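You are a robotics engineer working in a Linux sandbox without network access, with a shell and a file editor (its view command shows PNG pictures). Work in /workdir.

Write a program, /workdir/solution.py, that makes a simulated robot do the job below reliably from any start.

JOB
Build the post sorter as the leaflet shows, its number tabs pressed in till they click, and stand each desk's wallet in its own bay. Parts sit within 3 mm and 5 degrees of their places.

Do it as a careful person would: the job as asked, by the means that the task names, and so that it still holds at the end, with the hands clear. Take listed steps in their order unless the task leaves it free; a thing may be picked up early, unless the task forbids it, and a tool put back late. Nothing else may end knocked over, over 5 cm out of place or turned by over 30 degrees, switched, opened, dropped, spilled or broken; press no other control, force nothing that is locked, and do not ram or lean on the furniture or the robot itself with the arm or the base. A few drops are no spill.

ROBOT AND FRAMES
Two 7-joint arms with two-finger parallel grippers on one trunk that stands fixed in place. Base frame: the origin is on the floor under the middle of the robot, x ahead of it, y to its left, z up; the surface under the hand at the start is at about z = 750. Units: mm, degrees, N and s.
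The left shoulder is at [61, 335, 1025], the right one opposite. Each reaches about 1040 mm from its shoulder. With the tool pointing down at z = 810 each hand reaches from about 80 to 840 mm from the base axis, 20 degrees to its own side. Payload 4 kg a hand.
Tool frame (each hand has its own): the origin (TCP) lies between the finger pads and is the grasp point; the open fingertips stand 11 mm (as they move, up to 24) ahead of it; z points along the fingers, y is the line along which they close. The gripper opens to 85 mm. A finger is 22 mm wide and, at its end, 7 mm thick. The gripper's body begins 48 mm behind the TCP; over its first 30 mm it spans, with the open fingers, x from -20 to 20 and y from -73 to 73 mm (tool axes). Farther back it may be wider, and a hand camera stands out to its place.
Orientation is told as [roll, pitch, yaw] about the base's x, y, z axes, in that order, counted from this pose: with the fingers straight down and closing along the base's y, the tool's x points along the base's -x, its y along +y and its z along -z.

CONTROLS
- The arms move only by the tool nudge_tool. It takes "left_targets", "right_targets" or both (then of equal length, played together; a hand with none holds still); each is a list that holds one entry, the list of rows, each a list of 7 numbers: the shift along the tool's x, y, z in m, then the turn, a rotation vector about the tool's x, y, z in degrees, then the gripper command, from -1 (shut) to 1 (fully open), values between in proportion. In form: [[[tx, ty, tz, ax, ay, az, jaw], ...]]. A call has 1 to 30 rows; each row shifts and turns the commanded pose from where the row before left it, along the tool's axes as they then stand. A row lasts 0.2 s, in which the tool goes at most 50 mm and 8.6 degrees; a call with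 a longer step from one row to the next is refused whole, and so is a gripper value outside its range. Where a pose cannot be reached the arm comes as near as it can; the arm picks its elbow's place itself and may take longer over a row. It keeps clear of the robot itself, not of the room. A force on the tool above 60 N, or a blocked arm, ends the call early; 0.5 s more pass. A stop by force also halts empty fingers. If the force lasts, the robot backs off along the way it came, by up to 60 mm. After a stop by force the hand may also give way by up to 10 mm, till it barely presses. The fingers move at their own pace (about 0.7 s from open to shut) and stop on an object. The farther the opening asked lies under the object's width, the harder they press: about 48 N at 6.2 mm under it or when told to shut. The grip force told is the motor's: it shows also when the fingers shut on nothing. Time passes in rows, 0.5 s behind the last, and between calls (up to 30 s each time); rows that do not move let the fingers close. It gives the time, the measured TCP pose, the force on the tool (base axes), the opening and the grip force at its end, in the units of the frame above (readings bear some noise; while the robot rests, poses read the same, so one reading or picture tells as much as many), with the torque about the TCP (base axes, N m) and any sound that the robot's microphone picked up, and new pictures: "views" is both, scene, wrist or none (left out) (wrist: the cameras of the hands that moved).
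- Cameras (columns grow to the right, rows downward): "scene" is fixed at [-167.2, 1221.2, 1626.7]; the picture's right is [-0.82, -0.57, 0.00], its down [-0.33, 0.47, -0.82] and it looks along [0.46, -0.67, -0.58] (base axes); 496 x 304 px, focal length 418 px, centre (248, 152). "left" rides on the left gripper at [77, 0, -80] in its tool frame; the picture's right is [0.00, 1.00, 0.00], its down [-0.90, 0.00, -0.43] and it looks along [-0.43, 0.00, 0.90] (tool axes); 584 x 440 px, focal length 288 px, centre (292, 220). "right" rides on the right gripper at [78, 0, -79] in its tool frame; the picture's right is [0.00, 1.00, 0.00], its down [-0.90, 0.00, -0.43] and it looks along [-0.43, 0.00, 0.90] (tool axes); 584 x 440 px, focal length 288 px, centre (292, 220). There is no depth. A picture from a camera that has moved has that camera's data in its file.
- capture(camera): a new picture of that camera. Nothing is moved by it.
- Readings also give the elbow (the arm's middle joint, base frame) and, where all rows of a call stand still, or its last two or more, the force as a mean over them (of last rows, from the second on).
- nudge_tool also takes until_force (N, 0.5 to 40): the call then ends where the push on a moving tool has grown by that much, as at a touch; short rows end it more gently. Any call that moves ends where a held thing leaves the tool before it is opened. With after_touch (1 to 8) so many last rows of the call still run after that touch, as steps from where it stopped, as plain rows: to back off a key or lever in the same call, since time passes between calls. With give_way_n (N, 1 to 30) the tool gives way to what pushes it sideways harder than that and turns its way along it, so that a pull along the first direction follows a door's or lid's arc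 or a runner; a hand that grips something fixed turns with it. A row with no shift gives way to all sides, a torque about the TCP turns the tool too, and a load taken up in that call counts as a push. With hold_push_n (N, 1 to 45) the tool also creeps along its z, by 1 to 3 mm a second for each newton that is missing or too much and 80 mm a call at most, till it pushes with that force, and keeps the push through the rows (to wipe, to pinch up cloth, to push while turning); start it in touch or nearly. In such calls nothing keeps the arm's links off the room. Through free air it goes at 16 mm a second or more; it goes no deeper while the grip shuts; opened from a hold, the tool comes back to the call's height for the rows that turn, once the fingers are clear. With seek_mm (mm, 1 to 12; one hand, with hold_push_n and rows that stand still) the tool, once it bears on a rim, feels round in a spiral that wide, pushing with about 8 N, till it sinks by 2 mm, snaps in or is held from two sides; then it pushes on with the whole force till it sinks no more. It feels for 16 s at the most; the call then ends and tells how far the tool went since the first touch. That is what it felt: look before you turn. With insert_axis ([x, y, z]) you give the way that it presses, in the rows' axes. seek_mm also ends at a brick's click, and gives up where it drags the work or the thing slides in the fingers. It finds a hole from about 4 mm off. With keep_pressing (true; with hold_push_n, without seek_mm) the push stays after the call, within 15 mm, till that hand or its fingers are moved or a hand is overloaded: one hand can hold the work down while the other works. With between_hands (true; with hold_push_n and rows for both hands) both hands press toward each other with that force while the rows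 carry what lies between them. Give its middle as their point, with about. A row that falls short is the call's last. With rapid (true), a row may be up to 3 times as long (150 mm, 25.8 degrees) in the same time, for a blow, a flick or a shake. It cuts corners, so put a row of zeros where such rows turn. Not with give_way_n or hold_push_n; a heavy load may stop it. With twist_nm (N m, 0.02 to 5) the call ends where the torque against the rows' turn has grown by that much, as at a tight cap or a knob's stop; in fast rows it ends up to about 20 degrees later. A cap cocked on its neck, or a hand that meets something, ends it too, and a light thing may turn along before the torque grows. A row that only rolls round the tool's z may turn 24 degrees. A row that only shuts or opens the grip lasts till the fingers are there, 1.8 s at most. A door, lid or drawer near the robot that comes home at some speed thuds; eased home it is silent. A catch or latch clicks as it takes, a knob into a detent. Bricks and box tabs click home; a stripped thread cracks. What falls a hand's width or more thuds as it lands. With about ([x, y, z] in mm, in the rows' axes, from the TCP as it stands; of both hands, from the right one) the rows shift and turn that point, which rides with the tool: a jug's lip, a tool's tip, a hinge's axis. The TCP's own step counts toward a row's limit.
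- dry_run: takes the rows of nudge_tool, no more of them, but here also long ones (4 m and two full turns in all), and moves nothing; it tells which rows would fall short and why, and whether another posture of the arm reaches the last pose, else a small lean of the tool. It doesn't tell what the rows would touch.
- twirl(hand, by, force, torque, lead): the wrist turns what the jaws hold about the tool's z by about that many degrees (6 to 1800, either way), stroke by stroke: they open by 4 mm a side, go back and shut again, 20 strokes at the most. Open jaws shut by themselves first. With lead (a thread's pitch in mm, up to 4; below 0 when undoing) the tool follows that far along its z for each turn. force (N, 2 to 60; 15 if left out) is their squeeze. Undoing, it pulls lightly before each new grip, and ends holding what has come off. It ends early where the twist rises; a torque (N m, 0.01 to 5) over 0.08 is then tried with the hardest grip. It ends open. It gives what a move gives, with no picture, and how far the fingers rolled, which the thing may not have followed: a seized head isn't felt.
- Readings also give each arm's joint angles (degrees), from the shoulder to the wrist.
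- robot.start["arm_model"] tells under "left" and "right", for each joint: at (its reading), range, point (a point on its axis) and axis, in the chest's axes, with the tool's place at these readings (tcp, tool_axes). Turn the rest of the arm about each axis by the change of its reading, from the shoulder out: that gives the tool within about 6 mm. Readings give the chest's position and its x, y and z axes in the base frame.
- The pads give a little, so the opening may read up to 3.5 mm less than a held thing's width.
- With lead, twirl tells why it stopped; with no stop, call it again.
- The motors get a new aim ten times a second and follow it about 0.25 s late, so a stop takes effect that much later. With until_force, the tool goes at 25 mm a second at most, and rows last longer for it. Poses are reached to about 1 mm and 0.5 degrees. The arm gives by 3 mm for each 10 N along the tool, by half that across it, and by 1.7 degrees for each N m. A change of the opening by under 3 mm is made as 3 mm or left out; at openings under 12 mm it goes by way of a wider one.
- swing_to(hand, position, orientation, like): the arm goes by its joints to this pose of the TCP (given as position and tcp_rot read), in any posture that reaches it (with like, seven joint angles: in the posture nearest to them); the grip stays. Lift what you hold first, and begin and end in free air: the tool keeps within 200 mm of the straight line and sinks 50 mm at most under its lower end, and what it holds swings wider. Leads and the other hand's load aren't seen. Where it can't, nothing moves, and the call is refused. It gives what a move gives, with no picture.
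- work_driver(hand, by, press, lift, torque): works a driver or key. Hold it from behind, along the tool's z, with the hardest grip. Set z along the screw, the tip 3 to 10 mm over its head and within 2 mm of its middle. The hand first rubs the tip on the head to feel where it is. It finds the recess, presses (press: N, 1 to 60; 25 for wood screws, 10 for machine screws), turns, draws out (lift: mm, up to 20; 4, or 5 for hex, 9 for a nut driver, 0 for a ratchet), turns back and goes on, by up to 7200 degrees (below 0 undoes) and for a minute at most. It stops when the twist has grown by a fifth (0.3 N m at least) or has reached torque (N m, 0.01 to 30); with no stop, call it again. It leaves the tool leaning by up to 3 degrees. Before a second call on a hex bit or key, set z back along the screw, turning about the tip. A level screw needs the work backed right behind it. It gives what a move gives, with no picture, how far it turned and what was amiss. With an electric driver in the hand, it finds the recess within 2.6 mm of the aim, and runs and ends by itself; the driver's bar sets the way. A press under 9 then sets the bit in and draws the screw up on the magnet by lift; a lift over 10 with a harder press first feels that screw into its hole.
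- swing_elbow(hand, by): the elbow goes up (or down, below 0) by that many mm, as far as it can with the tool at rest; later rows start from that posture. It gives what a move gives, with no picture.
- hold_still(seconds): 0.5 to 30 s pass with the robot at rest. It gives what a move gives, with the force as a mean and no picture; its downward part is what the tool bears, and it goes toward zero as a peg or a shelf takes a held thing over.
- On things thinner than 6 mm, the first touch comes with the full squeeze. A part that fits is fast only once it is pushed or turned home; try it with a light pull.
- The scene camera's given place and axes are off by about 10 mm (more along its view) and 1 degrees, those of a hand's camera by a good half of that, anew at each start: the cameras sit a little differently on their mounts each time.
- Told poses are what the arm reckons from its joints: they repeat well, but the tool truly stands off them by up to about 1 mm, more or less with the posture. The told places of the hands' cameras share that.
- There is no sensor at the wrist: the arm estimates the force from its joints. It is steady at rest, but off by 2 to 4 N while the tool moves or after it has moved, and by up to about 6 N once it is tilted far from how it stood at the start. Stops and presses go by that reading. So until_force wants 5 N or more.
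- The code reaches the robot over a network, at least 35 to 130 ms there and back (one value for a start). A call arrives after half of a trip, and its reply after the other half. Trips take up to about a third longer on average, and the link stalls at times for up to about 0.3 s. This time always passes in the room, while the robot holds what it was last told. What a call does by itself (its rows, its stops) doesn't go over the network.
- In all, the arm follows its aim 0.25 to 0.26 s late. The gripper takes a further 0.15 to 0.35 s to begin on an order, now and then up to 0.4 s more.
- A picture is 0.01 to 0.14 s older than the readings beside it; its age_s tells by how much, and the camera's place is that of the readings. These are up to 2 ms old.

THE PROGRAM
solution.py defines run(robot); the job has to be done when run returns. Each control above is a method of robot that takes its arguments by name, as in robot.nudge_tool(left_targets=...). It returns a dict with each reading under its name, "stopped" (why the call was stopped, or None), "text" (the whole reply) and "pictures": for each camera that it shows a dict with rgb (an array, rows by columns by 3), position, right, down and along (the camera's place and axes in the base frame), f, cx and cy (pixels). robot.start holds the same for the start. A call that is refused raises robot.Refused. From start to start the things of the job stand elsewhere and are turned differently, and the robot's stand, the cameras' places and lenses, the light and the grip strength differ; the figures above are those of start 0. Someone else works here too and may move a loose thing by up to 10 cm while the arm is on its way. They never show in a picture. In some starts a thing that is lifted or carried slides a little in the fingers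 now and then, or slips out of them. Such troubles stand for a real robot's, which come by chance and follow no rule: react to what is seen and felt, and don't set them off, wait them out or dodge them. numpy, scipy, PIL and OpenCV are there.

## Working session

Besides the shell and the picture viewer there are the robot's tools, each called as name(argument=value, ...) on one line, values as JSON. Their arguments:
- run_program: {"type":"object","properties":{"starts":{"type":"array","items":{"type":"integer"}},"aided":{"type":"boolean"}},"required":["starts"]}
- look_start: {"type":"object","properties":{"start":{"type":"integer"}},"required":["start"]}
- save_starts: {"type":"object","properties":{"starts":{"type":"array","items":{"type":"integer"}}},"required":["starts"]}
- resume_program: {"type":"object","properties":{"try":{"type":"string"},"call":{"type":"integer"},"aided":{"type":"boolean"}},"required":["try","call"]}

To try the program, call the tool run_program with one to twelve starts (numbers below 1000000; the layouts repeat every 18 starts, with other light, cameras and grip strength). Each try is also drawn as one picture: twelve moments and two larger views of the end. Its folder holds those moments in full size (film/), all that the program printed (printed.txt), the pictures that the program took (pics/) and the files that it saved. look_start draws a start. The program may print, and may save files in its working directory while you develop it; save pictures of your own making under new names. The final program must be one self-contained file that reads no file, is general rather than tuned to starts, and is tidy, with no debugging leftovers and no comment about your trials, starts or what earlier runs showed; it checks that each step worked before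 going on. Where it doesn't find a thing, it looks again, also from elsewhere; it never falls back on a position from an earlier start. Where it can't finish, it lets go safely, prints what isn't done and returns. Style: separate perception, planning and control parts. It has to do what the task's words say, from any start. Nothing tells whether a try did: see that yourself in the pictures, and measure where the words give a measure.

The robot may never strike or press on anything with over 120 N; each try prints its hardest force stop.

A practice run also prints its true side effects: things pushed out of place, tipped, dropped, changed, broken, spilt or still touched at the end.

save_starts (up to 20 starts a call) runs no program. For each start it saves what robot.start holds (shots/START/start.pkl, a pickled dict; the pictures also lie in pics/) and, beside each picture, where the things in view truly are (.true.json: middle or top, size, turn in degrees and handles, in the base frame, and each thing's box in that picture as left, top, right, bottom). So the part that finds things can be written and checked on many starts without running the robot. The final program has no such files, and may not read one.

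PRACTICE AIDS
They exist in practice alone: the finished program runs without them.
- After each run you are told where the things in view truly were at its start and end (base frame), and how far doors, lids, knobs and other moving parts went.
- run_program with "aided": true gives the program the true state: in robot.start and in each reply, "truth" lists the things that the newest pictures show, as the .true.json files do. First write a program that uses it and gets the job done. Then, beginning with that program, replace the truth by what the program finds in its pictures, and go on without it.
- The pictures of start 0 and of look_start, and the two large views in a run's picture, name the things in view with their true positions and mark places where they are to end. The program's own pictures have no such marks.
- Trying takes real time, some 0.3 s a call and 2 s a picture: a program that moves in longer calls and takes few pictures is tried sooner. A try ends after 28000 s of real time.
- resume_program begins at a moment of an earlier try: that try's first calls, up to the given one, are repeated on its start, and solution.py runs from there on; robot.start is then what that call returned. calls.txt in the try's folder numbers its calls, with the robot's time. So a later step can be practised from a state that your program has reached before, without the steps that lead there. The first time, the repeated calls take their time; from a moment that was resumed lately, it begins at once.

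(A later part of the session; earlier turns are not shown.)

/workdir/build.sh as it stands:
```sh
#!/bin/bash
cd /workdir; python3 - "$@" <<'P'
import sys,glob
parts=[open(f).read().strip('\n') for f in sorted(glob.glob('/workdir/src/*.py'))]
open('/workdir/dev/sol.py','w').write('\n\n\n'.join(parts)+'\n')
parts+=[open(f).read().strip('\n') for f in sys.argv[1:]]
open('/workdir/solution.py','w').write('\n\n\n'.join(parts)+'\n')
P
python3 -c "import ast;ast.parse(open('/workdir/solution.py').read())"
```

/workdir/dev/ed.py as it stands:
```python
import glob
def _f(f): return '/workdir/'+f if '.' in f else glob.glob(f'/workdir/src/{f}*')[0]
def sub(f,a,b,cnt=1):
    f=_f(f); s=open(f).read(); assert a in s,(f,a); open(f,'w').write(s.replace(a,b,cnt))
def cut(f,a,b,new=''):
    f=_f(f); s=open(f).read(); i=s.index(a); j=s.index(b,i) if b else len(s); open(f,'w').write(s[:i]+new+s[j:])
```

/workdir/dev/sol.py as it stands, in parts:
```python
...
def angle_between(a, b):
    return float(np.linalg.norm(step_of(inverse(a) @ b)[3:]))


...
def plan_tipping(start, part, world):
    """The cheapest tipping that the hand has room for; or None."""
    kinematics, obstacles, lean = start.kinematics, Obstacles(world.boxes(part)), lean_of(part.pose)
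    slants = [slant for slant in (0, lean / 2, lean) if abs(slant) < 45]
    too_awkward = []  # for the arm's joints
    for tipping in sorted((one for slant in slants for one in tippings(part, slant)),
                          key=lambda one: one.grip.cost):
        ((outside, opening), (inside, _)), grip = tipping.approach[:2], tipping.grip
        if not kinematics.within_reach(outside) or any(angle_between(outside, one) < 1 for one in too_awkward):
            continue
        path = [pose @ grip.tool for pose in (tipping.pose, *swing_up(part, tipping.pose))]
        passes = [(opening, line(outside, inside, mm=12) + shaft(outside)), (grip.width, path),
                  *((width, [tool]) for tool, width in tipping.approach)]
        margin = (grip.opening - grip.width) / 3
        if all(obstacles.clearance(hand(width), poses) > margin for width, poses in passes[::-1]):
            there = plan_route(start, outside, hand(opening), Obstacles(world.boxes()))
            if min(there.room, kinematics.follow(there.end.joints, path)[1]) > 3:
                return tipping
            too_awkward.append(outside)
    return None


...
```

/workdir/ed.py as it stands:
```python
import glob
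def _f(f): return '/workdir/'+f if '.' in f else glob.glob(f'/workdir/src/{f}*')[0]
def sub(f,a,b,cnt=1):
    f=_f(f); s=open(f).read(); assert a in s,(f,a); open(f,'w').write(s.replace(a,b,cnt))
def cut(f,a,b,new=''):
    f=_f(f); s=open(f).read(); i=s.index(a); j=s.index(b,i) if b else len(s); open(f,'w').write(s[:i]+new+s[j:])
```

```bash
cd /workdir && cat src/20_perception.py
```

```text
# ======================================================================================
# Perception: pictures, and shapes matched to their edges
# ======================================================================================

FLAT = (0, 1, 5)  # the ways in which a thing on the table can move: along x and y, about z
LEVEL = (0, 1, 2, 5)  # the same and along z, as it seems to a camera that is not yet calibrated


def sample(image, pixels):
    pixels = pixels.astype(np.float32)
    return cv2.remap(image, pixels[..., 0], pixels[..., 1], cv2.INTER_LINEAR,
                     borderMode=cv2.BORDER_REPLICATE)


class View:
    """A picture from the hand's camera."""

    def __init__(self, picture, tool, width, mount, grey):
        self.rgb = cv2.GaussianBlur(picture["rgb"].astype(np.float32), (0, 0), 0.6)
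        self.focal = picture["f"]
        self.centre = np.array([picture["cx"], picture["cy"]]) - 0.5
        self.told = shift(*picture["position"])
        axes = np.stack([picture["right"], picture["down"], picture["along"]], 1)
        self.told[:3, :3] = Rotation.from_matrix(axes).as_matrix()
        self.mount, self.grey = mount, grey
        self.tool = tool
        self.fingers = [box.grown(1.5) for box in moved(fingers(width), tool)]
        slopes = np.linalg.norm(np.diff(self.rgb[:230], axis=1), axis=2) / np.sqrt(3)
        self.faint = max(1.2, 2.0 * float(np.percentile(slopes, 40)))  # weaker edges are grain

    @property
    def camera(self):
        return self.told @ self.mount

    @property
    def eye(self):
        return self.camera[:3, 3]

    def project(self, points, camera=None):
        local = apply(inverse(self.camera if camera is None else camera), points)
        return local[..., :2] / np.maximum(local[..., 2:], 1) * self.focal + self.centre

    def on_level(self, pixels, z):
        """Where the pixels' rays meet the height z."""
        flat = (np.asarray(pixels, float) - self.centre) / self.focal
        rays = np.concatenate([flat, np.ones_like(flat[..., :1])], -1) @ self.camera[:3, :3].T
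        return self.eye + rays * (z - self.eye[2]) / np.minimum(rays[..., 2:], -0.05)

    def in_frame(self, pixels, border=4):
        size = np.array(self.rgb.shape[1::-1])
        return ((pixels > border) & (pixels < size - 1 - border)).all(-1)

    def shows(self, points, boxes=()):
        """Which points are in the picture and behind neither the fingers nor the boxes."""
        seen, eye = self.in_frame(self.project(points)), self.eye
        for box in [*self.fingers, *boxes]:
            seen[seen] = ~box.hides(eye, points[seen])
        return seen

    def colour_at(self, points):
        return np.median(sample(self.rgb, self.project(points)[None])[0], axis=0)


def drawn_edges(view, points, tangents):
    """Where edge samples lie in a view, and the ways along and across them."""
    pixels = view.project(points)
    along = view.project(points + 0.1 * tangents) - pixels
    along /= np.linalg.norm(along, axis=1, keepdims=True) + 1e-9
    return pixels, along, np.stack([-along[:, 1], along[:, 0]], 1)


def find_edges(view, points, tangents, signs, reach):
    """Searches across each edge sample: the pixels found, the ways across, and which were found."""
    pixels, along, across = drawn_edges(view, points, tangents)
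    steps = np.arange(-reach - 7, reach + 7.01, 0.5)
    grid = pixels[:, None] + across[:, None] * steps[:, None]
    profile = sum(sample(view.rgb, grid + k * along[:, None]) for k in (-1.5, 0, 1.5)) / 3
    slope = profile[:, 2:] - profile[:, :-2]
    slope = (slope - np.median(slope, axis=1, keepdims=True))[:, 12:-12]  # less that of soft shadows
    steps = steps[14:-14]
    strength = np.where(signs[:, None] == 0, np.linalg.norm(slope, axis=2) / np.sqrt(3),
                        slope.mean(2) * signs[:, None])
    before, middle, after = strength[:, :-2], strength[:, 1:-1], strength[:, 2:]
    peaks = (middle >= before) & (middle > after) & (middle > view.faint)
    nearness = np.exp(-(steps / reach) ** 2)
    best = np.argmax(peaks * nearness * np.sqrt(np.abs(middle)), axis=1)
    rows = np.arange(len(points))
    before, middle, after = before[rows, best], middle[rows, best], after[rows, best]
    offset = steps[best] + 0.25 * (before - after) / np.minimum(before - 2 * middle + after, -1e-6)
    return pixels + across * offset[:, None], across, peaks[rows, best]


def visible(view, shape, pose, blockers):
    """The numbers of the shape's edge samples that ought to show in the view."""
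    own = [box.grown(-0.3) for box in moved(shape.boxes, pose)]
    return np.flatnonzero(view.shows(apply(pose, shape.points), [*own, *blockers]))


def edge_matches(view, shape, pose, chosen, reach):
    """Of the chosen edge samples those that are found in the view: numbers, pixels, ways across."""
    if not len(chosen):
        return chosen, np.zeros((0, 2)), np.zeros((0, 2))
    points, tangents = apply(pose, shape.points[chosen]), shape.tangents[chosen] @ pose[:3, :3].T
    pixels, across, found = find_edges(view, points, tangents, shape.signs[chosen], reach)
    return chosen[found], pixels[found], across[found]


def misses(view, shape, match, pose, camera=None):
    numbers, pixels, across = match
    return ((view.project(apply(pose, shape.points[numbers]), camera) - pixels) * across).sum(1)


def support(views, shape, pose, blockers=(), least=0.15):
    """The share of the shape's visible edges that the pictures bear out.

    It drops where less than the share least of all its edges can be seen.
    """
    good = total = 0
    for view in views:
        chosen = visible(view, shape, pose, blockers)
        match = edge_matches(view, shape, pose, chosen, 2)
        good += shape.weights[match[0]] @ (np.abs(misses(view, shape, match, pose)) < 1)
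        total += shape.weights[chosen].sum()
    return good / max(total, least * shape.weights.sum())


def variations(pose, free, axes=None):
    """A function from values to poses near pose.

    free tells which of the three shifts and three turns, along the axes given, the values are.
    """
    pivot = np.eye(4) if axes is None else axes.copy()
    pivot[:3, 3] = pose[:3, 3]
    rest = inverse(pivot) @ pose

    def posed(values):
        step = np.zeros(6)
        step[list(free)] = values
        return pivot @ nudge(step) @ rest

    return posed


def fit(views, shape, pose, blockers=(), free=FLAT, axes=None, reaches=(5, 3, 2)):
    """The pose near the given one at which the shape's edges lie on those in the pictures."""
    chosen = [visible(view, shape, pose, blockers) for view in views]
    for reach in reaches:
        posed = variations(pose, free, axes)
        matches = [edge_matches(view, shape, pose, numbers, reach) for view, numbers in zip(views, chosen)]

        def errors(values):
            trial = posed(values)
            return np.concatenate([0.1 * values, *(misses(view, shape, match, trial)
                                                   for view, match in zip(views, matches))])

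        pose = posed(least_squares(errors, np.zeros(len(free)), loss="cauchy",
                                   f_scale=max(0.4, reach / 4), max_nfev=8, ftol=1e-3).x)
    return pose


def calibrate(views, base):
    """Finds how the camera sits on the hand from several views of the base, and moves both to fit.

    Returns the views that bore the result out.
    """
    mount = views[0].mount
    base.pose = at_height(base.pose, TABLE)
    poses = [fit([view], BASE, locate([view], BASE, base.pose, 40, 4, free=LEVEL)[0], free=range(6))
             for view in views]
    for _ in range(4):
        used = [(view, edge_matches(view, BASE, pose, visible(view, BASE, pose, ()), 2))
                for view, pose in zip(views, poses) if support([view], BASE, pose) > 0.8]
        posed = variations(base.pose, FLAT)

        def errors(values):
            pose, trial = posed(values[6:]), mount @ nudge(values[:6])
            usual = step_of(trial) / (2, 2, 2, 0.2, 0.2, 0.2)
            return np.concatenate([usual, *(misses(view, BASE, match, pose, view.told @ trial)
                                            for view, match in used)])

        values = least_squares(errors, np.zeros(9), loss="soft_l1", f_scale=0.5, x_scale="jac").x
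        base.pose = posed(values[6:])
        mount[:] = mount @ nudge(values[:6])
        poses = [fit([view], BASE, base.pose) for view in views]
    return [view for view, pose in zip(views, poses)
            if support([view], BASE, pose) > 0.8 and distance(pose, base.pose) < 2]


def locate(views, shape, guess, reach, turning, blockers=(), free=FLAT):
    """The best pose of a level shape within reach and turning of a guess, and its support."""
    yaws = yaw_of(guess) + np.arange(-turning, turning + 0.1, 2.0)
    heights = guess[2, 3] + np.array((0, -9, 9, -18, 18, -27, 27) if 2 in free else [0])
    poses = [fit(views, shape, pose, blockers, free)
             for z in heights for pose in search(views[0], shape, z, guess[:2, 3], reach, yaws)]
    return max(((pose, support(views, shape, pose, blockers)) for pose in poses), key=lambda pair: pair[1])


def study_part(views, part, blockers):
    """The best pose of a wall or a wallet that has come down anyhow at its slot, and its support."""
    shape = WALLET if part.shape is WALLET else whole_plate_shape(part.shape)
    top, home = shift(z=shape.size[2]), part.home
    foot = home @ inverse(top)
    on_rim = at_height(foot, TABLE + part.carrier.shape.size[2] - 3)

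    def ranked(guesses):
        poses = [fit(views, shape, guess, blockers, range(6), home) for guess in guesses]
        return sorted(((pose, support(views, shape, pose, blockers, least=0.6)) for pose in poses),
                      key=lambda match: -match[1])

    matches = ranked([on_rim @ turn(y=lean) @ top for lean in range(-69, 70, 3)]
                     + [foot @ shift(z=1.4 * abs(pitch)) @ turn(pitch, lean) @ top
                        for pitch in range(-9, 10, 3) for lean in range(-6, 7, 3)])
    return ranked([pose @ shift(0, y, z) for pose, _ in matches[:3]
                   for y in range(-14, 15, 7) for z in (-7, 0, 7)])[0]


def search(view, shape, z, middle, reach, yaws, count=3, cell=2.5):
    """The likeliest level poses of a shape with its origin at height z, within reach of middle."""
    usable = np.abs(shape.tangents[:, 2]) < 0.7
    for box in shape.boxes:
        usable &= box.gap_to(shape.points + (0, 0, 1)) > 0.3
    crosswise = np.abs(shape.tangents[:, 0]) > 0.7
    groups = np.flatnonzero(usable & crosswise), np.flatnonzero(usable & ~crosswise)
    chosen = np.concatenate([group[np.linspace(0, len(group) - 1, min(80, 3 * len(group))).astype(int)]
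                             for group in groups])
    points, signs = shape.points[chosen], shape.signs[chosen]
    heights = np.round((points[:, 2] - points[:, 2].max()) / 8) * 8 + points[:, 2].max()
    facing = np.degrees(np.arctan2(-shape.tangents[chosen, 0], shape.tangents[chosen, 1]))
    rim = int(np.linalg.norm(points[:, :2], axis=1).max() / cell) + 2
    inner = int(reach / cell)
    axis = np.arange(-inner - rim, inner + rim + 1) * cell
    x, y = np.meshgrid(middle[0] + axis, middle[1] + axis, indexing="ij")
    maps = {height: edge_maps(view, np.stack([x, y, np.full_like(x, z + height)], -1))
            for height in set(heights)}
    size = 2 * inner + 1
    best, best_yaw = np.zeros((size, size), np.uint16), np.zeros((size, size))
    for yaw in yaws:
        corners = np.round(apply(turn(z=yaw), points)[:, :2] / cell).astype(int) + rim
        ways = np.round((facing + yaw) / 22.5).astype(int) % 16
        total = np.zeros((size, size), np.uint16)
        for (i, j), way, height, sign in zip(corners, ways, heights, signs):
            total += maps[height][way if sign else 16 + way % 8][i:i + size, j:j + size]
        best_yaw[total > best] = yaw
        best = np.maximum(best, total)
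    poses = []
    for _ in range(count):
        i, j = np.unravel_index(best.argmax(), best.shape)
        poses.append(place(x[i + rim, 0], y[0, j + rim], z, best_yaw[i, j]))
        best[max(i - 3, 0):i + 4, max(j - 3, 0):j + 4] = 0
    return poses


def edge_maps(view, grid):
    """For a level grid of points: how clearly the picture brightens along each of 16 ways,
    and then how clearly it changes at all along each of 8."""
    pixels = view.project(grid)
    image = sample(view.rgb, pixels)
    dx, dy = (cv2.Sobel(image, cv2.CV_32F, *order) / 8 for order in ((0, 1), (1, 0)))
    dx, dy = (slope - cv2.medianBlur(slope, 5) for slope in (dx, dy))  # less that of soft shadows
    x, y, xx, xy, yy = (one @ np.full(3, 1 / 3, np.float32) for one in (dx, dy, dx * dx, dx * dy, dy * dy))
    size = np.sqrt(xx + yy) + 1e-6
    clear = np.clip(size / view.faint - 0.5, 0, 1.5) / 1.5 * view.in_frame(pixels)
    ways = np.float32([(np.cos(angle), np.sin(angle)) for angle in np.arange(16) * np.pi / 8])
    shares = [np.maximum(c * x + s * y, 0) / size for c, s in ways]
    shares += [np.sqrt(np.abs(c * c * xx + 2 * c * s * xy + s * s * yy)) / size for c, s in ways[:8]]
    maps = [cv2.GaussianBlur(np.float32(255 * clear * share ** 6), (0, 0), 0.7) for share in shares]
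    return [one.astype(np.uint16) for one in maps]


def discover(views, shape, z, turning, blockers=(), allowed=lambda pose: True, free=FLAT):
    """Searches all that the views show for a level shape: its likely poses, the likeliest first.

    turning is half of the range of yaws in which the shape looks different.
    """
    found = []
    for view in views:
        middle = view.on_level(view.centre * (1, 0.65), z)[:2]
        reach = 0.65 * (view.eye[2] - z)
        for pose in search(view, shape, z, middle, reach, np.arange(-turning, turning, 2.0), count=4):
            pose = fit([view], shape, pose, blockers, free)
            if allowed(pose):
                found.append((support([view], shape, pose, blockers, least=0.45), pose))
    poses = []
    for _, pose in sorted(found, key=lambda pair: -pair[0]):
        if all(distance(pose, other) > 25 for other in poses):
            poses.append(pose)
    return poses
```

```bash
cd /workdir && cat > /tmp/e20.py <<'E'
from ed import *
sub('32','''    too_awkward = []  # for the arm's joints''','''    awkward = []  # turns of the tool that the arm's joints do not allow''')
sub('32','''any(angle_between(outside, one) < 1 for one in too_awkward):''','''any(angle_between(outside, one) < 1 for one in awkward):''')
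sub('32','''            too_awkward.append(outside)''','''            awkward.append(outside)''')
E
PYTHONPATH=/workdir:$PYTHONPATH python3 /tmp/e20.py; cat dev/m4.py; ./build.sh dev/wrap.py dev/m4.py; awk 'length>110' dev/sol.py | head
```

```text
def main(robot):
    p = robot.start['left_position']; S = 85 if p[1] < 200 else 89 if robot.start['time'] < 270 else 91
    job = restored(robot, f'/workdir/data/ck_{S}.pkl', S % 18); w = job.world; base = w['base']; Counting.limit = robot.start['time'] + 500
    for a in (job.left, job.right): a.aim = a.pose; a.jaw = 2 * a.width / 85 - 1
    if S == 91:
        ps = {n: w[n].pose for n in DIVIDERS}
        for n, k in zip(DIVIDERS, (2, 5, 4, 3, 1)): w[n].pose = w[n].first_pose = ps[f'divider {k}']
    name = {85: 'blue wallet', 89: 'right end wall', 91: 'divider 3'}[S]
    seats = END_WALLS | DIVIDERS | {'rail': RAIL_PLACE} | {f'{d} tab': p for d, p in SOCKETS.items()} | {f'{d} wallet': p for d, p in BAYS.items()}
    while job.to_do[0] != name:
        n = job.to_do.pop(0); w[n].pose, w[n].carrier = base.pose @ seats[n], base
    step = job.file_wallet if S == 85 else job.fit_plate
    job.work_through(lambda t, f: step(t, f + 1), [name])
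    job.work_through(step, {85: ['purple wallet'], 89: ['divider 1'], 91: ['divider 4']}[S])
```

resume_program(try="034_start89", call=110)

```text
start 89: the program ran to its end; ended at 369 s after 68 calls; force stops 0; side effects: none; picture: runs/040_start89/film.png
truly, at the start (base frame, mm): sorter base middle [580.0, 255.0, 766.0], turned 11.0 degrees; bay divider middle [574.0, 669.0, 809.0], turned -72.0 degrees; end wall middle [584.0, 637.0, 809.0], turned -72.0 degrees; bay divider middle [595.0, 606.0, 809.0], turned -72.0 degrees; bay divider middle [605.0, 575.0, 809.0], turned -72.0 degrees; end wall middle [615.0, 543.0, 809.0], turned -72.0 degrees; bay divider middle [626.0, 512.0, 809.0], turned -72.0 degrees; bay divider middle [636.0, 481.0, 809.0], turned -72.0 degrees; comb rail middle [405.0, 541.0, 763.0], turned 84.0 degrees; red post wallet middle [672.0, -58.0, 811.0], turned -99.0 degrees; orange post wallet middle [661.0, -133.0, 811.0], turned -99.0 degrees; yellow post wallet middle [690.0, 55.0, 811.0], turned -99.0 degrees; green post wallet middle [667.0, -96.0, 811.0], turned -99.0 degrees; blue post wallet middle [684.0, 17.0, 811.0], turned -99.0 degrees; purple post wallet middle [678.0, -20.0, 811.0], turned -99.0 degrees; red number tab middle [366.0, -100.0, 757.0], turned -117.0 degrees
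truly, at the end (base frame, mm): sorter base middle [580.0, 255.0, 766.0], turned 11.0 degrees; bay divider middle [574.0, 668.0, 809.0], turned -72.0 degrees; end wall middle [453.0, 250.0, 811.0], turned 11.0 degrees; bay divider middle [595.0, 605.0, 809.0], turned -72.0 degrees; bay divider middle [494.0, 258.0, 811.0], turned 11.0 degrees; end wall middle [700.0, 299.0, 811.0], turned 11.0 degrees; bay divider middle [626.0, 511.0, 809.0], turned -72.0 degrees; bay divider middle [637.0, 480.0, 809.0], turned -72.0 degrees; comb rail middle [405.0, 541.0, 763.0], turned 84.0 degrees; red post wallet middle [672.0, -58.0, 811.0], turned -99.0 degrees; orange post wallet middle [661.0, -133.0, 811.0], turned -99.0 degrees; yellow post wallet middle [690.0, 55.0, 811.0], turned -99.0 degrees; green post wallet middle [667.0, -96.0, 811.0], turned -99.0 degrees; blue post wallet middle [684.0, 17.0, 811.0], turned -99.0 degrees; purple post wallet middle [678.0, -20.0, 811.0], turned -99.0 degrees; red number tab middle [366.0, -100.0, 757.0], turned -117.0 degrees

real 243 calls 148 {'nudge_tool': 196, 'capture': 9, 'swing_to': 15}
```

resume_program(try="034_start85", call=677)

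```text
start 85: the program ran to its end; ended at 1493 s after 138 calls; force stops 0; side effects: none; picture: runs/041_start85/film.png
truly, at the start (base frame, mm): sorter base middle [460.0, 236.0, 766.0], turned -9.0 degrees; bay divider middle [599.0, 607.0, 809.0], turned -72.0 degrees; end wall middle [609.0, 576.0, 809.0], turned -72.0 degrees; bay divider middle [619.0, 544.0, 809.0], turned -72.0 degrees; bay divider middle [629.0, 513.0, 809.0], turned -72.0 degrees; end wall middle [639.0, 481.0, 809.0], turned -72.0 degrees; bay divider middle [650.0, 450.0, 809.0], turned -72.0 degrees; bay divider middle [660.0, 419.0, 809.0], turned -72.0 degrees; comb rail middle [440.0, 594.0, 763.0], turned 76.0 degrees; red post wallet middle [547.0, -134.0, 811.0], turned -98.0 degrees; orange post wallet middle [537.0, -209.0, 811.0], turned -98.0 degrees; yellow post wallet middle [562.0, -21.0, 811.0], turned -98.0 degrees; green post wallet middle [542.0, -171.0, 811.0], turned -98.0 degrees; blue post wallet middle [557.0, -58.0, 811.0], turned -98.0 degrees; purple post wallet middle [552.0, -96.0, 811.0], turned -98.0 degrees; red number tab middle [351.0, 75.0, 757.0], turned -92.0 degrees
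truly, at the end (base frame, mm): sorter base middle [460.0, 236.0, 766.0], turned -9.0 degrees; bay divider middle [422.0, 263.0, 811.0], turned -9.0 degrees; end wall middle [339.0, 276.0, 811.0], turned -9.0 degrees; bay divider middle [546.0, 243.0, 811.0], turned -9.0 degrees; bay divider middle [463.0, 256.0, 811.0], turned -9.0 degrees; end wall middle [588.0, 237.0, 811.0], turned -9.0 degrees; bay divider middle [505.0, 250.0, 811.0], turned -9.0 degrees; bay divider middle [380.0, 269.0, 811.0], turned -9.0 degrees; comb rail middle [476.0, 338.0, 862.0], turned -9.0 degrees; red post wallet middle [358.0, 257.0, 827.0], turned -9.0 degrees; orange post wallet middle [399.0, 252.0, 827.0], turned -9.0 degrees; yellow post wallet middle [440.0, 244.0, 827.0], turned -9.0 degrees; green post wallet middle [481.0, 238.0, 827.0], turned -9.0 degrees; blue post wallet middle [523.0, 232.0, 827.0], turned -9.0 degrees; purple post wallet middle [558.0, -44.0, 787.0], turned -98.0 degrees; red number tab middle [339.0, 146.0, 777.0], turned 171.0 degrees
purple wallet: the purple wallet slipped out of the fingers
purple wallet: the purple wallet cannot be stood up
purple wallet: the purple wallet cannot be stood up
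purple wallet: the purple wallet cannot be stood up
purple wallet: the purple wallet cannot be stood up
purple wallet: the purple wallet cannot be stood up
purple wallet: the purple wallet cannot be stood up
purple wallet: the purple wallet cannot be stood up
purple wallet: the purple wallet cannot be stood up
real 648 calls 199 {'nudge_tool': 423, 'capture': 18, 'swing_to': 97}
```

```bash
cd /workdir; head -50 runs/041_start85/trace.txt | cut -c1-200; ls runs/041_start85/pics | head -40; cat dev/r.py | head -30
```

```text
  70 study_part 3 views share 0.93 foot [2.4, 1.5, 22.1, -0.2, -19.3, -0.0] rack 0.84 [-1.7, -1.6, 0.0, 0.0, 0.0, 0.1] 6s
  71 swing left [0.8, -0.1, 1.2, 0.1, -0.3, -0.1, 0.6]
  71 plan_tipping tip [0.0, 0.0, -9.9] tilt 0 roll -10 opening 26/24 cost 12 3s
  85 grasp blue wallet left tilt 10 w 13.7/14.0 cost 12 off [-0.8, 0.0, 0.6, -0.0, 0.2, 0.0] t=1205
  88 lower above -2.2 err [0.3, 0.5, -2.2, -0.0, 0.0, -0.1] F [-2.4, 1.1, 0.7] 
  99 study_part 3 views share 0.96 foot [1.2, -0.0, -1.2, -0.2, 0.0, -0.2] rack 0.75 [-1.8, -1.7, 0.0, 0.0, 0.0, 0.1] 6s
  103 confirm blue wallet True [0.6, 0.1, 1.2, 0.2, -0.0, 0.1] sup 0.96
  105 grasp blue wallet left tilt 0 w 13.7/14.0 cost 4 off [0.3, 0.0, -0.5, 0.0, -0.1, -0.0] t=1238
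  110 confirm_sorter True [0.2, -0.2, 0.0, 0.0, 0.0, 0.1]
  111 lower above 0.2 err [-0.8, 0.4, 0.2, 0.0, 0.1, 0.0] F [-1.2, 1.4, 0.9] 
  115 confirm_sorter True [-0.2, 0.1, 0.0, 0.0, 0.0, -0.1]
  115 confirm blue wallet True [0.6, -0.8, 0.0, 0.0, 0.0, 0.1] sup 0.87
  118 confirm purple wallet True [0.3, 0.9, 0.0, 0.0, -1.0, -0.0] sup 0.95
  121 grasp purple wallet left tilt 0 w 13.7/14.0 cost 4 off [-0.5, 0.0, 1.3, 0.0, 0.2, 0.0] t=1269
purple wallet: the purple wallet slipped out of the fingers
  130 swing left [2.5, -0.4, 3.4, 0.6, -0.9, -0.5, 0.8]
  130 study_part 2 views share 0.90 foot [-4.1, 1.3, 30.6, 0.0, 89.3, -0.4] rack 0.89 [-1.0, -1.4, 0.0, 0.0, 0.0, 0.1] 4s
  130 plan_tipping None 6s
purple wallet: the purple wallet cannot be stood up
  141 swing left [2.7, -0.3, 3.6, 0.6, -0.9, -0.5, 0.8]
  141 study_part 2 views share 0.94 foot [-4.0, 1.2, 30.5, 0.0, 89.3, -0.4] rack 0.89 [-0.9, -1.5, 0.0, 0.0, 0.0, 0.1] 4s
  141 plan_tipping None 6s
purple wallet: the purple wallet cannot be stood up
  152 swing left [1.9, 0.2, 2.7, -0.3, -0.8, 0.4, 0.8]
  152 study_part 2 views share 0.82 foot [-3.9, 1.1, 30.5, 0.0, 89.6, -0.4] rack 0.88 [-1.1, -1.4, 0.0, 0.0, 0.0, 0.1] 5s
  152 plan_tipping None 7s
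purple wallet: the purple wallet cannot be stood up
  160 swing left [1.8, -0.2, 2.7, 0.2, -0.9, -0.2, 0.6]
  160 study_part 2 views share 0.76 foot [-3.7, 1.1, 30.3, -0.5, 87.2, -0.6] rack 0.87 [-1.3, -1.4, 0.0, 0.0, 0.0, 0.0] 4s
  160 plan_tipping None 6s
purple wallet: the purple wallet cannot be stood up
  169 swing left [1.5, -0.3, 2.0, 0.5, -0.5, -0.5, 0.7]
  169 study_part 2 views share 0.87 foot [-4.0, 1.1, 30.6, -0.1, 89.3, -0.4] rack 0.88 [-0.9, -1.5, 0.0, 0.0, 0.0, 0.1] 4s
  169 plan_tipping None 7s
purple wallet: the purple wallet cannot be stood up
  180 swing left [0.8, -0.2, 1.1, 0.2, -0.3, -0.1, 0.3]
  180 study_part 2 views share 0.83 foot [-3.9, 1.1, 30.3, -0.7, 88.3, -0.7] rack 0.92 [-1.0, -1.5, 0.0, 0.0, 0.0, 0.1] 5s
  180 plan_tipping None 7s
purple wallet: the purple wallet cannot be stood up
  188 swing left [2.0, -0.3, 2.9, 0.5, -0.8, -0.4, 1.1]
  188 study_part 2 views share 0.89 foot [-4.1, 1.1, 30.6, 0.1, 89.4, -0.3] rack 0.90 [-0.9, -1.3, 0.0, 0.0, 0.0, 0.0] 5s
  188 plan_tipping None 7s
purple wallet: the purple wallet cannot be stood up
  199 swing left [2.0, -0.2, 2.8, 0.2, -0.8, -0.2, 1.0]
  199 study_part 2 views share 0.88 foot [-4.0, 1.0, 30.5, 0.0, 89.5, -0.3] rack 0.88 [-1.1, -1.4, 0.0, 0.0, 0.0, 0.1] 5s
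  199 plan_tipping None 6s
purple wallet: the purple wallet cannot be stood up
735_left.json
735_left.png
738_left.json
738_left.png
741_left.json
741_left.png
764_left.json
764_left.png
767_left.json
767_left.png
771_left.json
771_left.png
775_left.json
775_left.png
782_left.json
782_left.png
787_left.json
787_left.png
790_left.json
790_left.png
797_left.json
797_left.png
800_left.json
800_left.png
809_left.json
809_left.png
812_left.json
812_left.png
820_left.json
820_left.png
823_left.json
823_left.png
828_left.json
828_left.png
831_left.json
831_left.png
838_left.json
838_left.png
841_left.json
841_left.png
from t import *
import os
def rundir(tag): return sorted(glob.glob(f'/workdir/runs/{tag}*'))[-1]
def runlog(tag):
    d=rundir(tag); LOG,CALLS=pickle.load(open(d+'/log.pkl','rb')); [LOG.extend(pickle.load(open(f,'rb'))) for f in sorted(glob.glob(d+'/log?.pkl'))]; return d,LOG,CALLS
def view_of(d,e,off=0):
    if 'pic' in e: pic={**e['pic'],'rgb':cv2.imdecode(e['pic']['rgb'],1)}
    else:
        f=sorted(glob.glob(d+'/pics/*left.png'))[1:][[x['n'] for x in runlog(os.path.basename(d))[1]].index(e['n'])]
        pic=json.load(open(f[:-3]+'json')); pic['rgb']=cv2.imread(f)[...,::-1]
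    v=View(pic,e['tool'],e['width'],e['mount'],e.get('grey')); v.raw=pic['rgb']; v.things={k:(getattr(sol,s) if s else None,p) for k,(p,s) in e['things'].items()}; v.n=e['n']; v.load=e['load']
    return v
def views(tag):
    d,LOG,_=runlog(tag); return {e['n']:view_of(d,e) for e in LOG}
def overlay(v,names=None,sc=2,crop=None):
    items=[(s,p) for k,(s,p) in v.things.items() if s is not None and len(s.points) and (names is None or any(n in k for n in names))]
    im=None; raw=v.raw
    im=cv2.resize(v.raw,None,fx=sc,fy=sc,interpolation=cv2.INTER_CUBIC)[...,::-1].copy()
    allb=[b.grown(-.3) for k,(s,p) in v.things.items() if s is not None for b in moved(s.boxes,p)]
    for shape,pose in items:
        P=apply(pose,shape.points); seen=v.shows(P,allb)
        for u in v.project(P[seen]): cv2.circle(im,tuple((((u+.5)*sc-.5)*16).astype(int)),10,(255,0,255),-1,cv2.LINE_AA,4)
    for k,(s,p) in v.things.items():
        if 'tab' in k and (names is None or any(n in k for n in names)):
            for b in moved(s.boxes,p):
                h=cv2.convexHull((((v.project(apply(b.pose,b.half*CORNERS))+.5)*sc-.5)*16).astype(np.int32)); cv2.polylines(im,[h],True,(255,255,0),1,cv2.LINE_AA,4)
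    if crop: im=im[int(crop[1]*sc):int(crop[3]*sc),int(crop[0]*sc):int(crop[2]*sc)]
    cv2.putText(im,str(v.n),(4,18),0,.6,(0,255,0),2)
    return im
if __name__=='__main__':
```

View /workdir/runs/041_start85/film.png

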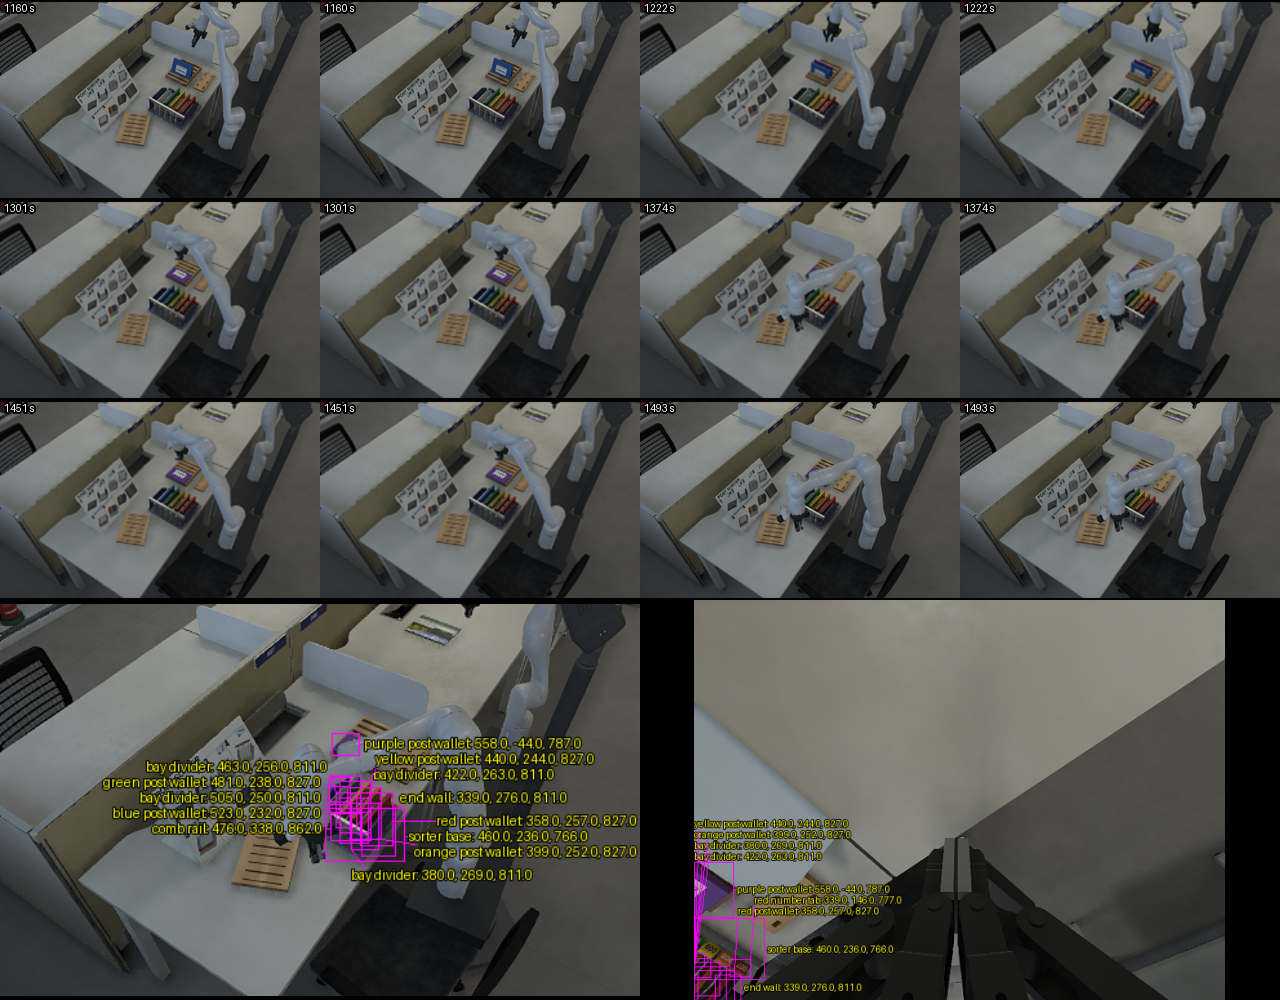

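```bash
cd /workdir && ./build.sh && rm -rf src_042 && cp -r src src_042 && cp solution.py solution_042_plain.py.bak; python3 -m pyflakes solution.py 2>&1 | head -5; wc solution.py; tail -12 solution.py
```

```text
python3.13: No module named pyflakes
  2368  13587 112022 solution.py
                arm.drag(tab, *drag)
                return self.scout.refind_tab(tab)
        raise Trouble(f"there is no way to take the {tab.name}")


def run(robot):
    job = Job(robot)
    try:
        job.do()
    except Exception as trouble:  # whatever it is, the hands must still let go and draw back
        print(f"Stopped: {trouble}")
    job.finish()
```

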